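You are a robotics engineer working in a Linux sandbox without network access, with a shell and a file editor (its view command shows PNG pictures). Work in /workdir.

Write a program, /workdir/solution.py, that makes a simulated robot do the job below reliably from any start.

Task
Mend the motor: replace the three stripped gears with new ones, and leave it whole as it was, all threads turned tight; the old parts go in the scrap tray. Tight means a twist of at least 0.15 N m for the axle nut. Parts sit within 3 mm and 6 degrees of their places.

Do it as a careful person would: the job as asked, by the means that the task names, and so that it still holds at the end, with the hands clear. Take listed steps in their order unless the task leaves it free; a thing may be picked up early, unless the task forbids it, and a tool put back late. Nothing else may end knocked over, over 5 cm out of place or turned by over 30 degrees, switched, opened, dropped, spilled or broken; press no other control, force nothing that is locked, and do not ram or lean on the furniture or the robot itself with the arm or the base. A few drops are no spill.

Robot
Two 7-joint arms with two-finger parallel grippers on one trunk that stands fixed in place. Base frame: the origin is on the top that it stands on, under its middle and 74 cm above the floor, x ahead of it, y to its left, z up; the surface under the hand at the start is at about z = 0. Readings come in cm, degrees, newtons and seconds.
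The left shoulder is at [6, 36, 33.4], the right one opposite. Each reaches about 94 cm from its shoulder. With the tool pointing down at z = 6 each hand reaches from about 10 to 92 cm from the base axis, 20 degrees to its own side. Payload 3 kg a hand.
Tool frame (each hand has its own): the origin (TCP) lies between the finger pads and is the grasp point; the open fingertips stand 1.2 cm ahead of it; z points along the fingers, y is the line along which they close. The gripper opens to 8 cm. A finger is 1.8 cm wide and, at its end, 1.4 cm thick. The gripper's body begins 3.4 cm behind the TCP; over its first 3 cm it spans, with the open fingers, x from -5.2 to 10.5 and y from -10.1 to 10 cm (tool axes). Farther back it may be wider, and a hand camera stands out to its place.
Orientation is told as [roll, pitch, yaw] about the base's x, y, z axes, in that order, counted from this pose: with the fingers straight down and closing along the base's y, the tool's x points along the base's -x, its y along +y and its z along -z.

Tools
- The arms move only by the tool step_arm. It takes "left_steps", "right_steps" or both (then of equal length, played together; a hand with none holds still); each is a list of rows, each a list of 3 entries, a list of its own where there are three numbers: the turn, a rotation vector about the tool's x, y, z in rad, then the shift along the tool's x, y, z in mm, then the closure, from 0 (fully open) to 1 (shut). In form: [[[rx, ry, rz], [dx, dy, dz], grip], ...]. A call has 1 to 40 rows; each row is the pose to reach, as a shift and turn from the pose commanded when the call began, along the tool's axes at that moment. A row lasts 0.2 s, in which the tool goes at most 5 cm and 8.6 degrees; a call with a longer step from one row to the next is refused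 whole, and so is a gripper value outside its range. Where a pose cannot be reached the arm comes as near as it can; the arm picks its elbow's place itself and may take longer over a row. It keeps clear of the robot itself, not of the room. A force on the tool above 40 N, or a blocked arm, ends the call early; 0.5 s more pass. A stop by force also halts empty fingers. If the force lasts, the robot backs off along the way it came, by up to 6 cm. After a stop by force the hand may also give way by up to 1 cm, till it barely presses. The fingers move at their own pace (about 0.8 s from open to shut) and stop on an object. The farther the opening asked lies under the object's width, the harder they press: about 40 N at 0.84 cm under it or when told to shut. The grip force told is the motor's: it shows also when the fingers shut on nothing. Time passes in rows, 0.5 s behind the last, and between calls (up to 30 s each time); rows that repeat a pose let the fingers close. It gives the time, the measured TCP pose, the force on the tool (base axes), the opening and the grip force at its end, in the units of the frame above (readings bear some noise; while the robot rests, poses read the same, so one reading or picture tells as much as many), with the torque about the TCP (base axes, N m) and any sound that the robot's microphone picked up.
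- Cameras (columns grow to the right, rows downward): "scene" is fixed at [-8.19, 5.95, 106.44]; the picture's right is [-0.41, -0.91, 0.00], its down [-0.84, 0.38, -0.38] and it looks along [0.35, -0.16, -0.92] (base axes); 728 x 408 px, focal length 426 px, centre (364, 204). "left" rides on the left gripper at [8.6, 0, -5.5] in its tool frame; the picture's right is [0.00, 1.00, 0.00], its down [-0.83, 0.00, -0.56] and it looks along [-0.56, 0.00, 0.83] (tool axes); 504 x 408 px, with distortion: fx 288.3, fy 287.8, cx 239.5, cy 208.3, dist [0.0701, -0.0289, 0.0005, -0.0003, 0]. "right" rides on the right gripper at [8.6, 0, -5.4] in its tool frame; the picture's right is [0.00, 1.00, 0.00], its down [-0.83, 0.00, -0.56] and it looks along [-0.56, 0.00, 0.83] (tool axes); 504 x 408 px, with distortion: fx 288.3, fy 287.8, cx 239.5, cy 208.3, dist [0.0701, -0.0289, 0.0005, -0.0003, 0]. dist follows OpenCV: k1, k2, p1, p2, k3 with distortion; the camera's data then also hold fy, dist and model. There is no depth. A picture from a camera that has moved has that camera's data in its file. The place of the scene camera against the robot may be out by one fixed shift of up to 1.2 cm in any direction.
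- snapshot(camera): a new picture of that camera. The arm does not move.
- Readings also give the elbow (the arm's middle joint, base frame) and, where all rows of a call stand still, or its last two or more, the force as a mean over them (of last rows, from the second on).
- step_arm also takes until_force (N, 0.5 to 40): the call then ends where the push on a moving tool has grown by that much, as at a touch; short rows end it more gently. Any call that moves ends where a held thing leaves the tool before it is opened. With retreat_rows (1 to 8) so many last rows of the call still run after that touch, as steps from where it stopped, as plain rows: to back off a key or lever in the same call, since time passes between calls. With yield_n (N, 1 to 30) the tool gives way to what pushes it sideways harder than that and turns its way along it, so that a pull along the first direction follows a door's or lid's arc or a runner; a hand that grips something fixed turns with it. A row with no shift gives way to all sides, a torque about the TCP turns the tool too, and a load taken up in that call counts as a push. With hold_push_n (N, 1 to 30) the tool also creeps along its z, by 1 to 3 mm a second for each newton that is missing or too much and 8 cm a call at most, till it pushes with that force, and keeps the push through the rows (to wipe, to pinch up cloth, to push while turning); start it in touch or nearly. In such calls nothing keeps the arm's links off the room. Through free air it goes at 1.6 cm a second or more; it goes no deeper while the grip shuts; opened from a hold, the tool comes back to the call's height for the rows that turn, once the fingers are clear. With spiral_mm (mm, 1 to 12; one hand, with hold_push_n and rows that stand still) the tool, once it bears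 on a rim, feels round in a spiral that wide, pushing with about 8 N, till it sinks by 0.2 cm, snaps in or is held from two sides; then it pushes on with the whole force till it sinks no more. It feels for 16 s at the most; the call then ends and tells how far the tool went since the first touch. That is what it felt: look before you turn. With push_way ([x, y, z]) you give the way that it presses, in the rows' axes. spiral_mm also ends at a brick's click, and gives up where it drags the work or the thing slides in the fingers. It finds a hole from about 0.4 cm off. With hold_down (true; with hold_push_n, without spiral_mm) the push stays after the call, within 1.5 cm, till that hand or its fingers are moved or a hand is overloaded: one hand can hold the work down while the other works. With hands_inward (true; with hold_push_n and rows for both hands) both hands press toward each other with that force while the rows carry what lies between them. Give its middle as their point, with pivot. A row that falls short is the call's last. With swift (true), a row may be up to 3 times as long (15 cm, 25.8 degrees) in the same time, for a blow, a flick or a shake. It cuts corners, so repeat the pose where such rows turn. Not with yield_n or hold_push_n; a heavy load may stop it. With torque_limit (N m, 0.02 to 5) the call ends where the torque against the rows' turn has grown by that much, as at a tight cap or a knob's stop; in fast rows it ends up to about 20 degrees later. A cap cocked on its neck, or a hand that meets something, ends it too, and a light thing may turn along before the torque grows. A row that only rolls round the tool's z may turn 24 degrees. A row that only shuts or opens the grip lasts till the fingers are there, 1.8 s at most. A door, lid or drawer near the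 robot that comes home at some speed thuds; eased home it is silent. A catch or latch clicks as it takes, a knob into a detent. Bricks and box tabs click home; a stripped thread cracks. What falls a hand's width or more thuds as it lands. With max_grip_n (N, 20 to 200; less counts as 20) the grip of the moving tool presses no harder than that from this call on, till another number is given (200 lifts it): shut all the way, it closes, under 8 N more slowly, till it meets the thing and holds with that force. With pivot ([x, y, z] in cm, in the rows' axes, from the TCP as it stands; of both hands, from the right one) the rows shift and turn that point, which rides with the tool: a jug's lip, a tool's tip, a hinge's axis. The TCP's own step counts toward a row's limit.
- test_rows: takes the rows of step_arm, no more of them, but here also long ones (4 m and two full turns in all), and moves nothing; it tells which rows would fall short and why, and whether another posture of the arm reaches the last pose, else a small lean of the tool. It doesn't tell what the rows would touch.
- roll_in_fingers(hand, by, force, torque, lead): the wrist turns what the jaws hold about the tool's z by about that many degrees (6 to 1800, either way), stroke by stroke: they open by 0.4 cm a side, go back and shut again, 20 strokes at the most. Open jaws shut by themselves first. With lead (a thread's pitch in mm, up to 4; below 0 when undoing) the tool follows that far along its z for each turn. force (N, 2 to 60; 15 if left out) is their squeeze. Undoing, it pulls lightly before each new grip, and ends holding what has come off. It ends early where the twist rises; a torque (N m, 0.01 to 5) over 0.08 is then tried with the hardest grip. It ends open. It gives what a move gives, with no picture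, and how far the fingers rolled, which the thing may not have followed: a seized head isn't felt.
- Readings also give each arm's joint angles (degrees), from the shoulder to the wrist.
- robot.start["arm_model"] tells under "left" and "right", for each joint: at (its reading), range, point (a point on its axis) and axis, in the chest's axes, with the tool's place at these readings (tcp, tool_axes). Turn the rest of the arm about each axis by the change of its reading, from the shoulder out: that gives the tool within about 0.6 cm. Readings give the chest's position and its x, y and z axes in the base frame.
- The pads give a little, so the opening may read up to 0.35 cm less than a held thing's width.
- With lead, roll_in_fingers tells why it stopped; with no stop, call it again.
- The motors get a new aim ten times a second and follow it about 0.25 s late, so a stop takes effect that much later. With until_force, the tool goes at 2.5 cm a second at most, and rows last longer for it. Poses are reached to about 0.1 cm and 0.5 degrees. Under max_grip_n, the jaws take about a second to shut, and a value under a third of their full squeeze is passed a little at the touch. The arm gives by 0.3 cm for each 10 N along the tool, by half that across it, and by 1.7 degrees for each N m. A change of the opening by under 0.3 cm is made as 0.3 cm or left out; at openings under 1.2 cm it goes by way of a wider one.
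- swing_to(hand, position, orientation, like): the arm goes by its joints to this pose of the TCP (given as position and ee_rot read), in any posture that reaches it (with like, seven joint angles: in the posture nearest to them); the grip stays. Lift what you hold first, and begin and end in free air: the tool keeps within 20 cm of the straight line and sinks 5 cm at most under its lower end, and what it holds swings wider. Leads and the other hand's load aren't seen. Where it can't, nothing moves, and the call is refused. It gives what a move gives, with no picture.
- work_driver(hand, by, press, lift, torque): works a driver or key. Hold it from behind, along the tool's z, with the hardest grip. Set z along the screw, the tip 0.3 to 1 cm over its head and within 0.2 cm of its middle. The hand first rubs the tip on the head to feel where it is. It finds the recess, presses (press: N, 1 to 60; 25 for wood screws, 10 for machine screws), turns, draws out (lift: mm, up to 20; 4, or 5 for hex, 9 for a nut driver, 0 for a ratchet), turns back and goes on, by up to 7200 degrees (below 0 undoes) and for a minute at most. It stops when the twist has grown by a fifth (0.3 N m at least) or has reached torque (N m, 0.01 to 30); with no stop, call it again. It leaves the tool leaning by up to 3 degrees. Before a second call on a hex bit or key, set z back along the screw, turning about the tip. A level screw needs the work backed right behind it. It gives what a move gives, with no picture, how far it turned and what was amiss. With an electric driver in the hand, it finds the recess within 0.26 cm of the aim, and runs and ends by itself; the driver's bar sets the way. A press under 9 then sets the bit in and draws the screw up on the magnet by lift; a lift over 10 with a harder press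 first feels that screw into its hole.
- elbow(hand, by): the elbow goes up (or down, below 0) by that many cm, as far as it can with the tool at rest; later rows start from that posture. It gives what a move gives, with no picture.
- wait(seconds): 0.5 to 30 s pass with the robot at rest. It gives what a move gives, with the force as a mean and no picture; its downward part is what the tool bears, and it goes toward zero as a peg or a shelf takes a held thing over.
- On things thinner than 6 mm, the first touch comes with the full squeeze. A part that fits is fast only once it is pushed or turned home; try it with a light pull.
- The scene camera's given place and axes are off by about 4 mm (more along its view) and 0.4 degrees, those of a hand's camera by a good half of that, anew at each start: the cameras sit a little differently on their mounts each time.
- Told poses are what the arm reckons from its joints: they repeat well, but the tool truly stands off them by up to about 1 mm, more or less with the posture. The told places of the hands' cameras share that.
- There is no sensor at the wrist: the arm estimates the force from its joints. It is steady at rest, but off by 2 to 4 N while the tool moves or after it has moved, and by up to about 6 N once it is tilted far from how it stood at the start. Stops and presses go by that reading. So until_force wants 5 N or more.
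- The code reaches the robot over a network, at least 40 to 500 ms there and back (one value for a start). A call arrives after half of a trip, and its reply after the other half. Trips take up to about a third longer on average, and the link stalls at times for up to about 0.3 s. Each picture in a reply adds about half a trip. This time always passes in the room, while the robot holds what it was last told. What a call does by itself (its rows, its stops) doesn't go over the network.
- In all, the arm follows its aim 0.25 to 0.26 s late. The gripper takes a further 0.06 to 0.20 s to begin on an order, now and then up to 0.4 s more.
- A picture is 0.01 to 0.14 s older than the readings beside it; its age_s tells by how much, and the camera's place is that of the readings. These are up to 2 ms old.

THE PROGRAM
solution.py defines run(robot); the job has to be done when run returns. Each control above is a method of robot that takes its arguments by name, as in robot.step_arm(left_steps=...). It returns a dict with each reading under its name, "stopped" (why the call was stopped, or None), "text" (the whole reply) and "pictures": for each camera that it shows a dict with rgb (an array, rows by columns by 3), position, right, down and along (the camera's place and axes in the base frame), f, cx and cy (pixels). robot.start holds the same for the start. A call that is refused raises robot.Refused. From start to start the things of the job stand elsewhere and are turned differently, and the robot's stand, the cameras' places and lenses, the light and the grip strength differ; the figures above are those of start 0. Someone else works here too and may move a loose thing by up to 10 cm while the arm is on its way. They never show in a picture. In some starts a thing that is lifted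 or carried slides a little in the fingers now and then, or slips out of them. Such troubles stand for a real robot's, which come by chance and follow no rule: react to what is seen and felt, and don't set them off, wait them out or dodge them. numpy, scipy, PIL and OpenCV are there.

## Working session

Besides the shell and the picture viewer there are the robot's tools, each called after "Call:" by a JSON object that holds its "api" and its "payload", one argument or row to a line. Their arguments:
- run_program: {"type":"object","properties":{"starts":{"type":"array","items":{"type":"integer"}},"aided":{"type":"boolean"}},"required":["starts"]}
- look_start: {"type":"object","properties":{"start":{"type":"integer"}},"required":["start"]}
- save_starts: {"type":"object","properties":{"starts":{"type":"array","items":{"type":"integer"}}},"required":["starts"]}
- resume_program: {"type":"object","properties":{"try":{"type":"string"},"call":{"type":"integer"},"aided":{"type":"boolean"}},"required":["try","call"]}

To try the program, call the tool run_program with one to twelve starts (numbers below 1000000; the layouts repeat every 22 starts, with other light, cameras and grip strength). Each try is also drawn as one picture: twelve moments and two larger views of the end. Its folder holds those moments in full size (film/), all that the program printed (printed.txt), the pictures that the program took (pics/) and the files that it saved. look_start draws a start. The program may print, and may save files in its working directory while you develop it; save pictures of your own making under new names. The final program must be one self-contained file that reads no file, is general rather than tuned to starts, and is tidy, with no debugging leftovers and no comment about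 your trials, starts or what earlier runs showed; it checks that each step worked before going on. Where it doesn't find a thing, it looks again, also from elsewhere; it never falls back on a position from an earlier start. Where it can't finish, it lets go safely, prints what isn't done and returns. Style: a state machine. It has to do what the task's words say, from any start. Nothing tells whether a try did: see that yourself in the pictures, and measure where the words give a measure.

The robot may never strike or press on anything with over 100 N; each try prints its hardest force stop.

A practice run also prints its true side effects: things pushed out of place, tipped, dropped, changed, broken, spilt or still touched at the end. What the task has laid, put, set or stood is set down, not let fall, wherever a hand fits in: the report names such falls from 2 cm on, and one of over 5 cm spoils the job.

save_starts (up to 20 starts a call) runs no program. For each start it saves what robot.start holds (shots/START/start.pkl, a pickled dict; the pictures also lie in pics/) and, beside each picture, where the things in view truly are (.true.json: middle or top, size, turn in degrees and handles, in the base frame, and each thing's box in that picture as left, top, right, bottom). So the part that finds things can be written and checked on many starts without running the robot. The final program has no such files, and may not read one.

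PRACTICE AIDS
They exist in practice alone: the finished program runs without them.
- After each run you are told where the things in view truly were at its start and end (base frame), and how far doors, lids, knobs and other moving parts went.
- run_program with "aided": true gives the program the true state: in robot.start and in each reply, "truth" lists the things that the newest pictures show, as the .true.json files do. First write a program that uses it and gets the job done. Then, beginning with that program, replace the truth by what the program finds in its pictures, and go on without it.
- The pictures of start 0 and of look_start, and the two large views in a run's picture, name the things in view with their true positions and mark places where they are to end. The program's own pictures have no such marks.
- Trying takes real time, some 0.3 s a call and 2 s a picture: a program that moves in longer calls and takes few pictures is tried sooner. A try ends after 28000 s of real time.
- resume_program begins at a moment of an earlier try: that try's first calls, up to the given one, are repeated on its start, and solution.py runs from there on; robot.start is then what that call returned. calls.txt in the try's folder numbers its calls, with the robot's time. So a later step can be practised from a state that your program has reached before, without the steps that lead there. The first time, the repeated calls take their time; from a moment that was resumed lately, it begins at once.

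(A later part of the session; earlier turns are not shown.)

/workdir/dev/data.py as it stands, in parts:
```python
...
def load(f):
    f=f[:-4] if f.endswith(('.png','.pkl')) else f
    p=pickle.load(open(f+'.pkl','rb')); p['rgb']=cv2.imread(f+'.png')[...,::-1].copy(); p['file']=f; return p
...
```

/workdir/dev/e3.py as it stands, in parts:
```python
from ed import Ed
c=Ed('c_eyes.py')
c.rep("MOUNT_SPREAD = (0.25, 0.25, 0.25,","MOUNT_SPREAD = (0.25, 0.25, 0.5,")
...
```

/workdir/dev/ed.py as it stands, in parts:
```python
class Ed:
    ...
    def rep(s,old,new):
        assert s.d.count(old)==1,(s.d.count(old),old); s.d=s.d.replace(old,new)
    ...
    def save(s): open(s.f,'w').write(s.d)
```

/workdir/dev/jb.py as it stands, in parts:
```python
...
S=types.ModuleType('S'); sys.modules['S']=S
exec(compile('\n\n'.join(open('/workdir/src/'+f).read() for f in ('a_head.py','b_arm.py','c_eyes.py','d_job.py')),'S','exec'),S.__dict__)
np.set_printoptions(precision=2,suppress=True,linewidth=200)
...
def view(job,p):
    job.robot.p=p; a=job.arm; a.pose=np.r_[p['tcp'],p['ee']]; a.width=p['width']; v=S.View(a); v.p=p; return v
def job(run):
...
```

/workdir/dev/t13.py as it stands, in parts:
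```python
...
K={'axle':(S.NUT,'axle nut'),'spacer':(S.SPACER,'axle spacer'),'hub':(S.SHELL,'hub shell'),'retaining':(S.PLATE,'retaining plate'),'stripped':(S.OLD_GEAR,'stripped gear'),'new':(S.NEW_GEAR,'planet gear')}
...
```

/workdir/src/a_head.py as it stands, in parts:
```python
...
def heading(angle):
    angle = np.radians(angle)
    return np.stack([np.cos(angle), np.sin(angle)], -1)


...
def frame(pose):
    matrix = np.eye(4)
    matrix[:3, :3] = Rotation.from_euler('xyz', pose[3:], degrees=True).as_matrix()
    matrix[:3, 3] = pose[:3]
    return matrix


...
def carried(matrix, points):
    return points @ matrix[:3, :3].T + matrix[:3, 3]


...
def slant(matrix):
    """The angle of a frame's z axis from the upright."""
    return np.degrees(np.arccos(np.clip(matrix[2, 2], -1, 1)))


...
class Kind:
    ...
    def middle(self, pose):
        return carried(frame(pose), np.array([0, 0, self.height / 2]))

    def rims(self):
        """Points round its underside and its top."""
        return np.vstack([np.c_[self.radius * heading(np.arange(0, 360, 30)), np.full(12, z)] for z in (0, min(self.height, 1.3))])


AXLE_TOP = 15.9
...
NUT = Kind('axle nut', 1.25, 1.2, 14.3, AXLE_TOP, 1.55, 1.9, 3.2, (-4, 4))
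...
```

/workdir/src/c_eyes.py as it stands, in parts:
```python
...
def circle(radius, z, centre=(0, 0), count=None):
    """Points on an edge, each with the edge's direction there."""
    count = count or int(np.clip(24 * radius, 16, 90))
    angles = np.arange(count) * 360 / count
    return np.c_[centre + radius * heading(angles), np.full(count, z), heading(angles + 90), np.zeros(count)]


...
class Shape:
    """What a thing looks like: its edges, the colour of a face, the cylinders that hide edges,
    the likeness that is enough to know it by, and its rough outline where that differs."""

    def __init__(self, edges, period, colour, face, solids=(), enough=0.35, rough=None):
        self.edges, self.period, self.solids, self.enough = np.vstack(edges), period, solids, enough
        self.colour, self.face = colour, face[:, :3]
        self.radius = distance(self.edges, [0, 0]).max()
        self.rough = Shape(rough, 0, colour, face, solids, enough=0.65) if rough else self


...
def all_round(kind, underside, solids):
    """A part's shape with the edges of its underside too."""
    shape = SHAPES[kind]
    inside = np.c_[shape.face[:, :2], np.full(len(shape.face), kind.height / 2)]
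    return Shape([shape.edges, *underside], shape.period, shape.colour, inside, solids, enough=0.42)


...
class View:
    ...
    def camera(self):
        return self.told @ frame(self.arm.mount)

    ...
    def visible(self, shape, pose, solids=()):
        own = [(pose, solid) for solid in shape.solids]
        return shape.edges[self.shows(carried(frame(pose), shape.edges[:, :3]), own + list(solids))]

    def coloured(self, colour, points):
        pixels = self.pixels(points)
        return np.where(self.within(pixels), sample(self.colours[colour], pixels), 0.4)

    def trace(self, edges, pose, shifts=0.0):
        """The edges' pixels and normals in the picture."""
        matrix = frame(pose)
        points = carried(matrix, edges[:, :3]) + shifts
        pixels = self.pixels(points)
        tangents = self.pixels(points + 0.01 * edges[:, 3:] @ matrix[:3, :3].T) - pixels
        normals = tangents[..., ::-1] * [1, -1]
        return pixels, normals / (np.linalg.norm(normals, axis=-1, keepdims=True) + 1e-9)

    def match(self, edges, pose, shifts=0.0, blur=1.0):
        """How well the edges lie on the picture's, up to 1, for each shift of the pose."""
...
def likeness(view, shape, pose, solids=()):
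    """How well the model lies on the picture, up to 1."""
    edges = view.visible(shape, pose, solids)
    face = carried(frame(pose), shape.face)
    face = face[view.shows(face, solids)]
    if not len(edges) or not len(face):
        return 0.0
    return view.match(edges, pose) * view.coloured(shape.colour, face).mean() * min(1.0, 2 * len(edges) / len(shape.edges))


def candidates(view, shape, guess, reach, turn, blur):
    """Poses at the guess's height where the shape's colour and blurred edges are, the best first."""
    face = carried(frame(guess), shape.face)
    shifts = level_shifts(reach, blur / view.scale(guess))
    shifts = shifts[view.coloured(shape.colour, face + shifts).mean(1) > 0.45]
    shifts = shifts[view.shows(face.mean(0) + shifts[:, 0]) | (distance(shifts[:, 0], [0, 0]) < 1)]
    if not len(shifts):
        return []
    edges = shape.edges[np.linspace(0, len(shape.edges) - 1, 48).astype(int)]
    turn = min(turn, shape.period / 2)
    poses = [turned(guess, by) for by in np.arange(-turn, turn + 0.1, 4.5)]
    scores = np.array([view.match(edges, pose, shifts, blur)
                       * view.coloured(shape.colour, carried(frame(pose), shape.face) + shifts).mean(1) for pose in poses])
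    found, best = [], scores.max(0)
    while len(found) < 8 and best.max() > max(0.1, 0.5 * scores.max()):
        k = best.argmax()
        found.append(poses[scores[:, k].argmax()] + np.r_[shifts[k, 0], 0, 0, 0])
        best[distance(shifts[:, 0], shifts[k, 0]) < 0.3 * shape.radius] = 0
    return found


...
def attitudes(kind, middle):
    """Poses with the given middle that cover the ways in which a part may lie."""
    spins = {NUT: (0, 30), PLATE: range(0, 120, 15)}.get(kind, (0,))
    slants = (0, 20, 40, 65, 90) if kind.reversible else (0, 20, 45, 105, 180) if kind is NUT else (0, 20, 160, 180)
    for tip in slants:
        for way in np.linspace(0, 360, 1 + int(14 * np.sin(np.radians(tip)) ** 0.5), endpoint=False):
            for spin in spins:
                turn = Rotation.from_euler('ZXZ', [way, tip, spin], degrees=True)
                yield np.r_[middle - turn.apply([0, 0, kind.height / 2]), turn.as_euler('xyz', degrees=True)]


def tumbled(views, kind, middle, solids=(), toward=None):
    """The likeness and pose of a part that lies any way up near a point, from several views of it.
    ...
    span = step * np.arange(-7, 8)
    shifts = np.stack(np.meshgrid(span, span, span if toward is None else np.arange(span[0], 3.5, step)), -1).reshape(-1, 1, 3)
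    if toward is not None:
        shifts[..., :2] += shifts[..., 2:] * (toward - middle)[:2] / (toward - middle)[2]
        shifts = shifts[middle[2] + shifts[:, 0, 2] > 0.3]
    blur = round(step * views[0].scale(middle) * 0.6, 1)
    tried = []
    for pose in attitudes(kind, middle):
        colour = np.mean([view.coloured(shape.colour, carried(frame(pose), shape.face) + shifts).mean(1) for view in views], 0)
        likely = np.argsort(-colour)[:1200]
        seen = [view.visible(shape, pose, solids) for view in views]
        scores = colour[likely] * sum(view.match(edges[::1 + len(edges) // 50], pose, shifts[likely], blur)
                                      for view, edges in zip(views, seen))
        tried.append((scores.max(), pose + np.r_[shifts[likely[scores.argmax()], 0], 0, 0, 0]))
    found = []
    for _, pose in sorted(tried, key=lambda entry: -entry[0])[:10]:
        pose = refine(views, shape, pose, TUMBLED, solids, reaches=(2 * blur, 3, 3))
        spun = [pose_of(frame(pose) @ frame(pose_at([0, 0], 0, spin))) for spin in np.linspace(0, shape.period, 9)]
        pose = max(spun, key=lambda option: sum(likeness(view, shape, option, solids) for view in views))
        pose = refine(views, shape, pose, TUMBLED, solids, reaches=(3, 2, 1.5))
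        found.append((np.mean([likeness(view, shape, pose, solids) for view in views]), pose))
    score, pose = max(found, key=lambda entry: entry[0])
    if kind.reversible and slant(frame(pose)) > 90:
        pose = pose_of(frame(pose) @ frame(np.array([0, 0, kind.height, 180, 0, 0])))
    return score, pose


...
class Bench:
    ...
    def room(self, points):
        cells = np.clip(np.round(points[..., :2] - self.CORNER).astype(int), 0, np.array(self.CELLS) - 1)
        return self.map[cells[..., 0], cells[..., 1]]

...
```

View /tmp/m.png

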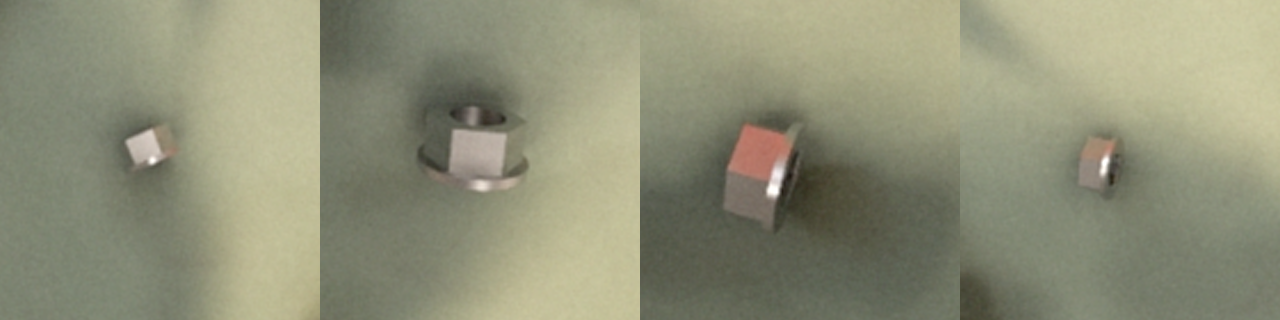

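```bash
cd /workdir/dev; cat > e4.py <<'P'
from ed import Ed
c=Ed('c_eyes.py')
c.rep('''    the likeness that is enough to know it by, and its rough outline where that differs."""

    def __init__(self, edges, period, colour, face, solids=(), enough=0.35, rough=None):
        self.edges, self.period, self.solids, self.enough = np.vstack(edges), period, solids, enough
        self.colour, self.face = colour, face[:, :3]
''','''    the likeness that is enough to know it by, its rough outline where that differs,
    and how far it may take on the colours of what it mirrors."""

    def __init__(self, edges, period, colour, face, solids=(), enough=0.35, rough=None, sheen=0.0):
        self.edges, self.period, self.solids, self.enough = np.vstack(edges), period, solids, enough
        self.colour, self.face, self.sheen = colour, face[:, :3], sheen
''')
c.rep("inside, solids, enough=0.42)","inside, solids, enough=0.3, sheen=0.9 * (kind is NUT))")
c.rep('''    def trace(self, edges''','''    def tint(self, shape, face):
        """How well the colour at the points of a face suits the shape, up to 1."""
        return shape.sheen + (1 - shape.sheen) * self.coloured(shape.colour, face).mean(-1)

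    def trace(self, edges''')
c.rep("view.match(edges, pose) * view.coloured(shape.colour, face).mean() * min(","view.match(edges, pose) * view.tint(shape, face) * min(")
c.rep('''def candidates(view''','''def uniqueness(view, shape, pose, solids=()):
    """The likeness, less what is left of it when the model slides off, as it could along a straight edge."""
    slides = circle(shape.radius, 0, count=120)[:, None, :3]
    return likeness(view, shape, pose, solids) - 0.7 * view.match(view.visible(shape, pose, solids), pose, slides).max()


def candidates(view''')
c.rep("1 + int(14 * np.sin(np.radians(tip)) ** 0.5)","1 + int(20 * np.sin(np.radians(tip)) ** 0.7)")
c.rep('''        colour = np.mean([view.coloured(shape.colour, carried(frame(pose), shape.face) + shifts).mean(1) for view in views], 0)
        likely = np.argsort(-colour)[:1200]
''','''        colour = np.mean([view.tint(shape, carried(frame(pose), shape.face) + shifts) for view in views], 0)
        resting = abs(carried(frame(pose), kind.rims())[:, 2].min() + shifts[:, 0, 2] - middle[2] + kind.height / 2) < step
        likely = np.argsort(-colour - 0.5 * resting)[:1100]
''')
c.rep("found.append((np.mean([likeness(view, shape, pose, solids) for view in views]), pose))","found.append((np.mean([uniqueness(view, shape, pose, solids) for view in views]), pose))")
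c.save()
a=Ed('a_head.py')
a.rep('''        """Points round its underside and its top."""
        return np.vstack([np.c_[self.radius * heading(np.arange(0, 360, 30)), np.full(12, z)] for z in (0, min(self.height, 1.3))])
''','''        """Points round its underside and its top."""
        rings = (self.radius, 0), (min(self.radius, self.width / 2), self.height)
        return np.vstack([np.c_[radius * heading(np.arange(0, 360, 30)), np.full(12, z)] for radius, z in rings])
''')
a.save()
P
python e4.py; cat > t18.py <<'P'
from t13 import *
from multiprocessing import Pool
def cases2(run):
    pics=[]; out=[]; sweep=None; used=0
    for l in open(f'/workdir/runs/{run}/log.txt'):
        if l.startswith('   pic'): pics.append(l.split()[1])
        if 'EXAMINE' in l:
            if len(pics)-used>2: sweep=pics[-3]
            used=len(pics); a=re.findall(r'\[([^]]*)\]',l); out.append((pics[-2:],sweep,np.array(a[0].split(),float),float(l.split(']')[1].split()[0])))
    return out
def work(run):
    d='/workdir/runs/'+run; cs=cases2(run); res=[]
    if not cs: return res
    j=job(run); nf=0
    for pics,sw,pt,score in cs:
        kind,name=K[pics[0].split('_')[-1]]; ps=[load(f'{d}/{p}') for p in pics]
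        ts=[t for p in ps for t in (p['truth'] or []) if t['name']==name and np.linalg.norm(np.array(t['centre'])-pt)<3.5]
        if not ts:
            if score<0.33 or nf>5: continue
            nf+=1
        vs=[view(j,p) for p in ps]; eye=view(j,load(f'{d}/{sw}')).camera[:3,3]
        t=time.time(); sc,pose=S.tumbled(vs,kind,pt,[j.axle_solid],toward=eye); mid=kind.middle(pose)
        err=min([np.linalg.norm(np.array(t['centre'])-mid) for t in ts]+[99]); sl=S.slant(S.frame(pose))
        low=S.carried(S.frame(pose),kind.rims())[:,2].min()
        res.append((run,pics[0][:4],kind.name[:7],bool(ts),round(float(err),1),round(score,2),round(float(sc),2),round(sl),ts[0]['tilt'] if ts else -1,round(float(low),1),round(float(j.bench.room(mid)),1),round(time.time()-t)))
    return res
if __name__=='__main__':
    runs=[os.path.basename(d) for d in sorted(glob.glob('/workdir/runs/02[5-8]*')+glob.glob('/workdir/runs/03[12]*'))]
    with Pool(2) as P: R_=[r for rs in P.map(work,runs,1) for r in rs]
    pickle.dump(R_,open('/tmp/t18.pkl','wb'))
    for k in sorted({r[2] for r in R_}):
        good=[r for r in R_ if r[2]==k and r[3] and r[4]<0.45 and (abs(r[7]-r[8])<10 or abs(180-r[7]-r[8])<10 and k in('spacer','strippe','new gea'))]
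        print(k,'GOOD',sorted(r[6] for r in good),'low',min([r[9] for r in good]+[9]),max([r[9] for r in good]+[-9]))
        for r in R_:
            if r[2]==k and r[3] and r not in good: print('   OFF',r)
        print('   FALSE',sorted([(r[6],r[9],r[10]) for r in R_ if r[2]==k and not r[3]],reverse=True)[:14])
    print('time',np.mean([r[-1] for r in R_]),len(R_))
P
export OMP_NUM_THREADS=1; time python t18.py
```

```text
axle nu GOOD [0.26, 0.27, 0.27, 0.28, 0.29, 0.3, 0.31, 0.31, 0.31, 0.32, 0.34, 0.34, 0.35, 0.36, 0.37, 0.37, 0.4, 0.4, 0.41, 0.43, 0.44, 0.47, 0.48, 0.48, 0.49, 0.5, 0.51, 0.52, 0.53, 0.53, 0.54, 0.55, 0.57] low -0.3 0.2
   OFF ('026_start150', 's010', 'axle nu', True, 0.9, 0.29, 0.17, 25, 0, 0.2, 1.0, 4)
   OFF ('028_start179', 's056', 'axle nu', True, 0.2, 0.48, 0.39, 10, 0, -0.2, 3.2, 4)
   OFF ('032_start190', 's010', 'axle nu', True, 0.9, 0.31, 0.23, 107, 107, -0.6, 14.8, 5)
   OFF ('032_start191', 's017', 'axle nu', True, 0.4, 0.38, 0.17, 27, 107, -0.4, 10.8, 4)
   OFF ('032_start192', 's091', 'axle nu', True, 0.7, 0.31, 0.24, 16, 107, -0.4, 5.8, 4)
   OFF ('032_start196', 's014', 'axle nu', True, 0.8, 0.33, 0.2, 14, 107, -0.3, 11.0, 4)
   OFF ('032_start196', 's018', 'axle nu', True, 0.8, 0.39, 0.17, 17, 107, -0.4, 11.0, 3)
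   FALSE [(0.56, 1.8, -4.0), (0.49, 1.9, -4.0), (0.46, 2.1, -5.0), (0.45, 2.9, -3.0), (0.38, 0.3, -4.0), (0.34, 2.0, -5.0), (0.33, 2.4, -4.0), (0.29, 2.3, -4.0), (0.28, -0.2, -5.0), (0.26, 2.3, -4.0), (0.25, 4.0, -4.0), (0.25, 2.3, -4.0), (0.24, 2.8, -4.0), (0.18, -1.0, -2.0)]
hub she GOOD [0.42] low -0.1 -0.1
   OFF ('026_start147', 's022', 'hub she', True, 0.8, 0.11, -0.01, 160, 0, 0.2, 6.3, 2)
   OFF ('026_start148', 's033', 'hub she', True, 1.0, 0.11, -0.01, 171, 180, -1.2, 5.0, 3)
   OFF ('026_start148', 's037', 'hub she', True, 1.1, 0.09, -0.0, 168, 180, -1.4, 5.0, 3)
   OFF ('026_start148', 's042', 'hub she', True, 1.5, 0.12, 0.02, 167, 180, -1.8, 5.0, 3)
   OFF ('026_start148', 's058', 'hub she', True, 3.5, 0.11, 0.02, 162, 180, 3.0, 6.0, 3)
   OFF ('026_start148', 's071', 'hub she', True, 3.8, 0.07, 0.03, 169, 180, 3.5, 5.0, 3)
   OFF ('026_start148', 's073', 'hub she', True, 0.5, 0.14, 0.03, 174, 180, -0.7, 5.0, 3)
   OFF ('026_start148', 's077', 'hub she', True, 2.6, 0.07, -0.0, 160, 180, 1.6, 7.0, 3)
   OFF ('026_start148', 's080', 'hub she', True, 0.7, 0.12, 0.04, 172, 180, -0.9, 5.0, 3)
   OFF ('027_start157', 's089', 'hub she', True, 1.6, 0.6, 0.01, 156, 0, 0.8, 9.2, 3)
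   FALSE []
new gea GOOD [0.62, 0.67, 0.7] low 1.7 2.1
   FALSE []
retaini GOOD [] low 9 -9
   OFF ('027_start159', 's044', 'retaini', True, 1.0, 0.82, 0.6, 1, 0, 0.1, 10.0, 6)
   OFF ('028_start184', 's044', 'retaini', True, 0.8, 0.84, 0.78, 0, 0, 0.1, 13.0, 6)
   FALSE []
spacer GOOD [0.34, 0.53, 0.53, 0.59, 0.7, 0.72, 0.75, 0.75, 0.76, 0.76, 0.77, 0.78, 0.79, 0.79, 0.81, 0.81, 0.82] low -0.3 0.2
   FALSE [(0.86, -0.2, 9.1), (0.27, 0.9, 4.1), (0.23, 1.7, -7.1), (0.21, 0.4, -6.0), (0.21, -3.4, -1.0), (0.19, 1.5, 4.0), (0.18, -2.2, 3.0), (0.17, 1.9, -1.4), (0.17, 0.9, -1.4), (0.16, -0.7, -3.6), (0.14, 0.0, -1.0), (0.12, 2.6, -4.0), (0.08, 0.6, -1.0)]
strippe GOOD [0.41, 0.41, 0.43, 0.56, 0.57] low 0.4 0.7
   OFF ('027_start163', 's059', 'strippe', True, 0.6, 0.77, 0.52, 7, 0, 0.7, -4.0, 3)
   FALSE []
time 3.358974358974359 117
real	3m45.543s
user	7m12.764s
sys	0m7.595s
```

```bash
cd /workdir && ls && wc -l src/*.py dev/devwrap.py && cat build.sh && cat dev/devwrap.py
```

```text
__pycache__
build.sh
dev
pics
runs
shots
solution.py
src
src_v1
src_v2
src_v3
src_v4
start0
v
  151 src/a_head.py
  175 src/b_arm.py
  476 src/c_eyes.py
  771 src/d_job.py
   95 dev/devwrap.py
 1668 total
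#!/bin/bash
# usage: build.sh stub|dev|final
cd /workdir
case $1 in
 stub) files="src/a_head.py src/b_arm.py dev/stub_eyes.py src/d_job.py dev/devwrap.py";;
 dev) files="src/a_head.py src/b_arm.py src/c_eyes.py src/d_job.py dev/devwrap.py";;
 final) files="src/a_head.py src/b_arm.py src/c_eyes.py src/d_job.py";;
esac
python - $files <<'P'
import sys
open('/workdir/solution.py','w').write('\n\n\n'.join(open(f).read().strip('\n') for f in sys.argv[1:])+'\n')
P
python -m py_compile solution.py


# ---- development wrapper
import pickle as _pk, time as _tm, sys as _sys, traceback as _tb
_CHAOS = 0.0
_ONLY = None
_SEED = 1
_TIP = True
if _TIP:
    _set_aside, _survey = Job.set_aside, Job.survey
    def survey(self):
        state = _survey(self)
        self.moves = [(self.nut, self.set_aside), (self.spacer, self.set_aside)]
        self.unchecked = []; self.tipped = set()
        return state
    def set_aside(self):
        if self.part.kind.name not in self.tipped:
            self.tipped.add(self.part.kind.name); rng = self.robot.rng; arm = self.arm
            spot = self.shell_spot + rng.uniform(-4, 4, 2) + [4, 0]
            goals = [pose_at(spot, rng.uniform(9, 13), arm.easy_yaw(spot) + arm.side * rng.uniform(-10, 150), rng.uniform(70, 110)) for _ in range(200)]
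            goals = [g for g in goals if self.gaps(self.outline(), g).min() > 2.5]
            self.travel([pose_at(spot, 16, arm.easy_yaw(spot))], 0)
            for g in goals[:20]:
                if arm.can_follow([pose_at(spot, 16, g[5]), at_height(g, 16), g]):
                    arm.move(pose_at(spot, 16, g[5]), at_height(g, 16), g); print('TIP drop', g)
                    arm.set_opening(4); held, self.held = self.held, None
                    self.part.pose = pose_of(frame(arm.pose) @ held)
                    arm.move(at_height(g, 18), pose_at(spot, 18, g[5]))
                    raise Setback('tipped on purpose')
        return _set_aside(self)
    Job.set_aside, Job.survey = set_aside, survey
def _job():
    fr = _sys._getframe(1); last = None
    while fr is not None:
        if fr.f_code.co_name == 'attempt': return fr.f_locals['self'], last
        last = fr.f_code.co_name; fr = fr.f_back
    return None, ''
class _Log:
    def chaos(self, kw):
        job, state = _job()
        if not _CHAOS or job is None or job.held is None or len(kw) > 1 or state not in ('lift', 'set_aside', 'scrap', 'fit'): return False
        key = list(kw)[0]; rows = kw[key]; move = len(job.moves)
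        if move not in self.plan:
            self.plan[move] = int(self.rng.integers(3, 36)) if self.rng.random() < _CHAOS and (_ONLY is None or job.part.kind.name in _ONLY) else 10 ** 6
        if rows[0][2] < 1 or len(rows) < 2: return False
        k = self.plan[move]; self.plan[move] -= len(rows)
        if k >= len(rows): return False
        self.plan[move] = 10 ** 6
        g = 1 - (job.arm.width + 1.2) / 8
        kw[key] = rows[:k] + [[r[0], r[1], g] for r in rows[k:k + 3]]
        return True
    def __init__(self, robot):
        self.plan = {}; self.rng = np.random.default_rng(int(robot.start['pictures']['scene']['rgb'].sum()) + _SEED)
        self._r = robot; self.start = robot.start; self.Refused = robot.Refused; self.last = dict(robot.start); self.n = 0; self.k = 0; self.t0 = _tm.time()
    def __getattr__(self, name):
        f = getattr(self._r, name)
        def call(**kw):
            drop = name == 'step_arm' and self.chaos(kw)
            r = f(**kw); self.n += 1
            if drop:
                r = dict(f(**{list(kw)[0]: [[[0, 0, 0], [0, 0, 0], 1]]})); r['stopped'] = 'CHAOS the held thing left the tool'; self.n += 1
                print('CHAOS drop')
            if name == 'test_rows':
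                t = r['text']
                if 'every row' not in t: print('   test:', t[:150].replace('\n', ' '))
                return r
            self.last.update(r)
            if name == 'snapshot':
                cam = kw['camera']; p = dict(r['pictures'][cam]); p['truth'] = r.get('truth'); p['cam'] = cam
                if cam != 'scene':
                    p['tcp'] = self.last[cam + '_position']; p['ee'] = self.last[cam + '_ee_rot']; p['width'] = self.last[cam + '_grip_width']; p['squeeze'] = self.last[cam + '_grip_force']
                job, p['state'] = _job()
                p['part'] = job.moves[0][0].kind.name if job is not None and job.moves else ''
                tag = f"s{self.k:03d}_{p['state']}_{p['part'].split(' ')[0]}"; self.k += 1
                rgb = p.pop('rgb'); _pk.dump(p, open(tag + '.pkl', 'wb')); cv2.imwrite(tag + '.png', rgb[..., ::-1])
                print('   pic', tag, f'(call {self.n})')
                return r
            hand = kw.get('hand') or ('left' if 'left_steps' in kw else 'right' if 'right_steps' in kw else None)
            msg = ' '.join(str(r[hand + '_' + k]).replace(' ', '') for k in ('position', 'ee_rot', 'force', 'grip_width', 'joint angles')) if hand else ''
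            std = ('t:', 'chest', 'taken', 'head pan', 'stopped') + tuple(h + k for h in ('left', 'right') for k in ('_position', '_ee_rot', '_force:', '_mean', '_torque', '_grip_', '_joint', '_elbow', ' joints allow'))
            extra = [l for l in r['text'].split('\n') if not l.startswith(std)]
            stop = (r['stopped'] or '').replace('the force on the tool changed by as much as was asked', 'touch').split('; the commanded')[0]
            print('  #', self.n, r.get('t'), f'r{_tm.time() - self.t0:.0f}', name if name != 'step_arm' else '', {k: v for k, v in kw.items() if 'steps' not in k and k not in ('hand', 'like', 'position', 'orientation')} or '', msg, 'STOP ' + stop if stop else '', extra or '')
            return r
        return call
_run = run
def run(robot):
    np.set_printoptions(precision=2, suppress=True, linewidth=200)
    t = _tm.time(); out = _sys.stdout; _sys.stdout = open('log.txt', 'w', buffering=1)
    try: _run(_Log(robot))
    except Exception: _tb.print_exc(file=_sys.stdout)
    print('real seconds', round(_tm.time() - t))
    _sys.stdout.close(); _sys.stdout = out
    lines = [l[:140] for l in open('log.txt').read().split('\n') if l and not l.startswith(('  #', '   pic', '   test', 'STATE', '  .'))]
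    print('\n'.join(lines[-4:]))
```

```bash
cd /workdir && cat src/a_head.py src/b_arm.py
```

```text
"""Mend the hub motor: take it apart, scrap the stripped gears, fit new ones and close it again.

Lengths are in cm and angles in degrees. A pose is [x, y, z, roll, pitch, yaw] in the base frame.
The pose of a part is that of the middle of its underside. The hand's frame has its origin at the
TCP and lies like the base frame when the fingers point straight down at yaw 0, so its camera
stands on its -x side and a positive pitch leans the hand away from the camera.
"""
from dataclasses import dataclass
from itertools import islice, product

import cv2
import numpy as np
from scipy import ndimage
from scipy.spatial.transform import Rotation


# ---------------------------------------------------------------- geometry

def pose_at(xy, z, yaw=0.0, pitch=0.0):
    return np.array([xy[0], xy[1], z, 0.0, pitch, yaw])


def raised(pose, by):
    return pose + [0, 0, by, 0, 0, 0]


def turned(pose, by):
    return pose + [0, 0, 0, 0, 0, by]


def at_height(pose, z):
    return raised(pose, z - pose[2])


def wrap(angle, period=360.0):
    return (angle + period / 2) % period - period / 2


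def heading(angle):
    angle = np.radians(angle)
    return np.stack([np.cos(angle), np.sin(angle)], -1)


def bearing(vector):
    return np.degrees(np.arctan2(vector[..., 1], vector[..., 0]))


def distance(a, b):
    """As seen from above."""
    return np.linalg.norm(np.asarray(a)[..., :2] - np.asarray(b)[..., :2], axis=-1)


def frame(pose):
    matrix = np.eye(4)
    matrix[:3, :3] = Rotation.from_euler('xyz', pose[3:], degrees=True).as_matrix()
    matrix[:3, 3] = pose[:3]
    return matrix


def pose_of(matrix, yaw_near=0.0):
    pose = np.r_[matrix[:3, 3], Rotation.from_matrix(matrix[:3, :3]).as_euler('xyz', degrees=True)]
    pose[5] = yaw_near + wrap(pose[5] - yaw_near)
    return pose


def carried(matrix, points):
    return points @ matrix[:3, :3].T + matrix[:3, 3]


def leaned(pose, toward, by):
    """The pose with its top tipped toward a bearing."""
    matrix = frame(pose)
    matrix[:3, :3] = Rotation.from_rotvec(np.r_[by * heading(toward + 90), 0], degrees=True).as_matrix() @ matrix[:3, :3]
    return pose_of(matrix, pose[5])


def slant(matrix):
    """The angle of a frame's z axis from the upright."""
    return np.degrees(np.arccos(np.clip(matrix[2, 2], -1, 1)))


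def local(pose, points):
    """Points seen from an upright thing: along its yaw, across it, and their height."""
    along = heading(pose[5])
    offset = points[..., :2] - pose[:2]
    return offset @ along, offset @ [-along[1], along[0]], points[..., 2]


def line_through(poses, step, turn):
    """Evenly spaced poses on the straight lines from the first pose to the last."""
    line = []
    for start, end in zip(poses, poses[1:]):
        change = end - start
        count = max(np.linalg.norm(change[:3]) / step, np.linalg.norm(change[3:]) / turn, 1)
        line += list(np.linspace(start, end, int(np.ceil(count)) + 1)[1:])
    return line


# ---------------------------------------------------------------- the motor's parts

@dataclass(frozen=True)
class Kind:
    name: str
    radius: float
    height: float
    seat: float         # height of its underside in the motor
    entry: float        # height of its underside where its bore meets the axle or pin
    grip_height: float  # of the TCP over its underside
    width: float        # between the pads
    opening: float      # of the fingers that clears it in the motor
    leeway: tuple       # by how much less and more the hand may lean and still fit it
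    keyed: float = 0.0  # height over its seat from which it goes on only at the right yaw
    lean: float = 0.0   # pitch of the hand that keeps the gripper's body clear of the axle
    reversible: bool = False

    def middle(self, pose):
        return carried(frame(pose), np.array([0, 0, self.height / 2]))

    def rims(self):
        """Points round its underside and its top."""
        rings = (self.radius, 0), (min(self.radius, self.width / 2), self.height)
        return np.vstack([np.c_[radius * heading(np.arange(0, 360, 30)), np.full(12, z)] for radius, z in rings])


AXLE_TOP = 15.9
SHELL_DECK = 6.53           # height of the shell's flat top over its underside
PIN_TOP = 10.3
PIN_CIRCLE = 3.375
SUN_TOP = 9.5
SUN_TEETH, GEAR_TEETH, RING_TEETH = 18, 27, 72
TOOTH = 360 / GEAR_TEETH
THREAD_PITCH_MM = 1.75

NUT = Kind('axle nut', 1.25, 1.2, 14.3, AXLE_TOP, 1.55, 1.9, 3.2, (-4, 4))
SPACER = Kind('spacer', 1.1, 1.3, 13.0, AXLE_TOP, 1.35, 2.15, 3.35, (-21, 21), reversible=True)
SHELL = Kind('hub shell', 7.0, 8.0, 5.0, AXLE_TOP - 6.0, 7.9, 3.4, 4.6, (-8, 8), keyed=1.2)
PLATE = Kind('retaining plate', 4.3, 1.4, 9.6, AXLE_TOP, 1.93, 2.85, 3.75, (-6, 6), keyed=0.7, lean=40)
OLD_GEAR = Kind('stripped gear', 2.175, 1.2, 8.3, PIN_TOP, 1.4, 4.2, 5.4, (-4, 17), reversible=True)
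NEW_GEAR = Kind('new gear', 2.175, 1.2, 8.3, PIN_TOP, 1.4, 4.2, 5.4, (-4, 17), keyed=1.2, reversible=True)

BOARD_TOP, PEG_SEAT = 1.5, 2.3
TRAY_SIZE, TRAY_RIM, TRAY_FLOOR = np.array([20.0, 13.0]), 3.0, 0.4
LEAFLET_WIDTH, LEAFLET_DEPTH, LEAFLET_HEIGHT, LEAFLET_SLOPE = 42.0, 19.3, 26.5, 1.75


class Setback(Exception):
    """A step did not work out; the job looks again and repeats it."""


class Slipped(Setback):
    """The part has left the fingers."""
# ---------------------------------------------------------------- the arms

TOOL_AXES = np.array([-1.0, 1.0, -1.0])
SIDES = {'left': 1, 'right': -1}
SHOULDERS = {name: np.array([6.0, 36.0 * side]) for name, side in SIDES.items()}
SHOULDER_HEIGHT, FOREARM_BULGE = 33.4, 8.8
SPANS = (22.0, 68.5)        # the range between shoulder and wrist, less the bulge
WRIST = np.array([0.0, 0.0, 20.7])
FULL_OPENING = 8.0


class Arm:
    """One arm. Every move is reckoned from the measured pose, which takes out its lag."""

    def __init__(self, robot, name):
        self.robot, self.name = robot, name
        self.side, self.shoulder = SIDES[name], SHOULDERS[name]
        self.read(robot.start)
        self.opening = self.width
        self.camera_place = carried(np.linalg.inv(frame(self.pose)), np.array(robot.start['pictures'][name]['position']))
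        self.mount = np.zeros(6)    # how the camera truly sits, seen from its told place

    def read(self, reply):
        def reading(key):
            return np.array(reply[f'{self.name}_{key}'], float)
        self.pose = np.r_[reading('position'), reading('ee_rot')]
        wrist_yaw = bearing(self.pose[:2] - self.shoulder) + self.side * reading('joint angles')[6]
        self.pose[5] = wrist_yaw + wrap(self.pose[5] - wrist_yaw)
        self.width, self.squeeze = reading('grip_width'), reading('grip_force')
        return reply

    def easy_yaw(self, xy):
        """The yaw at which the wrist is in the middle of its range there."""
        return bearing(xy[:2] - self.shoulder) - 40 * self.side

    def yaws(self, xy, near, period=360.0):
        """The yaws, whole periods from the given one, that the wrist can take there."""
        middle = self.easy_yaw(xy)
        first = middle + wrap(near - middle, period)
        steps = np.arange(-(360 // period), 360 // period + 1)
        return [yaw for yaw in first + period * steps if abs(yaw - middle) < 170]

    def drawn_in(self, pose):
        """The pose, moved toward the shoulder as far as the arm's length asks."""
        wrist = carried(frame(pose), WRIST)
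        reach = FOREARM_BULGE + np.sqrt(max(SPANS[1] ** 2 - (wrist[2] - SHOULDER_HEIGHT) ** 2, 0))
        inward = heading(bearing(self.shoulder - wrist[:2]))
        return pose + np.r_[max(distance(wrist, self.shoulder) - reach, 0) * inward, 0, 0, 0, 0]

    def rows(self, poses):
        back = np.linalg.inv(frame(self.pose))
        grip = float(np.clip(1 - self.opening / FULL_OPENING, 0, 1))
        rows, turn = [], np.zeros(3)
        for pose in poses:
            change = back @ frame(pose)
            before, turn = turn, Rotation.from_matrix(change[:3, :3]).as_rotvec()
            if np.linalg.norm(turn - before) > np.pi:
                turn = turn * (1 - 2 * np.pi / np.linalg.norm(turn))
            rows.append([(turn * TOOL_AXES).tolist(), (10 * change[:3, 3] * TOOL_AXES).tolist(), grip])
        return {f'{self.name}_steps': rows}

    def step(self, poses, **options):
        holding = self.opening == 0 and self.width > 0.6
        reply = self.read(self.robot.step_arm(**self.rows(poses), **options))
        if holding and (self.width < 0.6 or 'left the' in (reply['stopped'] or '')):
            raise Slipped('the part has left the fingers')
        return reply

    def can_follow(self, path):
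        line = line_through([self.pose, *path], step=100, turn=80)
        return 'every row is in reach' in self.robot.test_rows(**self.rows(line))['text']

    def move(self, *path, step=3.5):
        """Goes through free air."""
        line = line_through([self.pose, *path], step, turn=7.0)
        for first in range(0, len(line), 22):
            reply = self.step(line[first:first + 22])
            if reply['stopped'] or np.linalg.norm(self.pose[:3] - line[:first + 22][-1][:3]) > 1:
                raise Setback(reply['stopped'] or 'a pose is out of reach')

    def feel_to(self, pose, step=0.15, force=7):
        """Goes slowly till the pose is reached or the hand meets something. True at a touch."""
        step = max(step, np.linalg.norm(pose[:3] - self.pose[:3]) / 36)
        return bool(self.step(line_through([self.pose, pose], step, turn=1.5), until_force=force)['stopped'])

    def feel_round(self, width_mm):
        """Presses down lightly and circles till what the hand holds sinks."""
        down = -frame(self.pose)[2, :3] * TOOL_AXES
        self.step([self.pose] * 3, hold_push_n=8, spiral_mm=width_mm, push_way=down.tolist())

    def set_opening(self, opening):
        self.opening = opening
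        self.step([self.pose])

    def roll(self, by, **options):
        lead = THREAD_PITCH_MM if by > 0 else -THREAD_PITCH_MM
        reply = self.read(self.robot.roll_in_fingers(hand=self.name, by=by, force=30, lead=lead, **options))
        self.opening = 0 if self.squeeze > 5 else self.width
        return reply['stopped'] or ''

    def unwind(self):
        """Turns the wrist to the middle of its range and raises the elbow again."""
        self.move(pose_at(self.pose, self.pose[2], self.easy_yaw(self.pose)))
        self.read(self.robot.elbow(hand=self.name, by=15))

    def swing_to(self, pose, joints):
        self.read(self.robot.swing_to(hand=self.name, position=pose[:3].tolist(),
                                      orientation=wrap(pose[3:]).tolist(), like=joints))

    def rest(self):
        """Goes up and outward, where it leaves the whole table to the other arm."""
        self.move(at_height(self.pose, max(self.pose[2], 45)))
        self.swing_to(np.array([39, 41 * self.side, 60, -12 * self.side, 0, 0]), [20, -35, -22, 108, 0, 107, 0])


# ---------------------------------------------------------------- clearance

def hand_points(opening):
    """Points on the outside of the fingers, the gripper's body, its camera and the wrist."""
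    def block(xs, ys, zs):
        return np.stack(np.meshgrid(xs, ys, zs), -1).reshape(-1, 3)
    both = np.array([-1, 1])
    around = heading(np.arange(0, 360, 45))
    return np.vstack([
        block([-0.9, 0, 0.9], np.outer(opening / 2 + np.array([0, 0.7, 1.4]), both), [-1.2]),
        block(1.0 * both, (opening / 2 + 1.7) * both, [0.7]),
        block(1.1 * both, (opening / 2 + 2.8) * both, [2.4]),
        block(2.2 * both, np.linspace(-10.1, 10.1, 9), [3.4, 10]),
        block([5.2], 1.7 * both, [4.5, 9]),
        block([-10.5, -8, -5], 2.3 * both, [3.6, 9]),
        *[np.c_[6.5 * around, np.full(8, z)] for z in (12, 19, 26)]])


def table_top(points):
    return points[..., 2] + 3


def post(xy, radius, top):
    return lambda points: np.maximum(distance(points, xy) - radius, points[..., 2] - top)


def tray_walls(pose):
    def gap(points):
        along, across, z = local(pose, points)
        outside = np.maximum(abs(along) - TRAY_SIZE[0] / 2, abs(across) - TRAY_SIZE[1] / 2)
        return np.maximum(abs(outside + 0.2) - 0.3, z - TRAY_RIM)
    return gap


def leaflet_wedge(pose):
    def gap(points):
        depth, across, z = local(pose, points)
        face = (z - LEAFLET_SLOPE * depth) / np.hypot(1, LEAFLET_SLOPE)
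        return np.max([face, abs(across) - LEAFLET_WIDTH / 2, depth - LEAFLET_DEPTH, z - LEAFLET_HEIGHT], 0)
    return gap


def riding(points, poses):
    """Where points that ride with the hand are at each of the poses."""
    turns = Rotation.from_euler('xyz', poses[:, 3:], degrees=True).as_matrix()
    return np.einsum('nij,kj->nki', turns, points) + poses[:, None, :3]


def forearm_points(arm, poses):
    """Points on the forearm's lower end, which bulges out to the right of the way the arm reaches."""
    wrists = riding(WRIST[None], poses)
    offsets = np.stack(np.meshgrid([-14, -FOREARM_BULGE, -4], [-13, -6, 4], [-5.5, 3]), -1).reshape(-1, 3)
    return riding(offsets, np.c_[wrists[:, 0], np.zeros((len(poses), 2)), bearing(wrists[:, 0, :2] - arm.shoulder)])


def cramp(arm, poses):
    """By how much the wrist comes nearer to its own shoulder, or goes farther from it, than suits the elbow."""
    wrists = riding(WRIST[None], np.atleast_2d(poses))[:, 0]
    span = np.hypot(distance(wrists, arm.shoulder) - FOREARM_BULGE, wrists[:, 2] - SHOULDER_HEIGHT)
    return max(0.0, SPANS[0] - span.min(), span.max() - SPANS[1])
```

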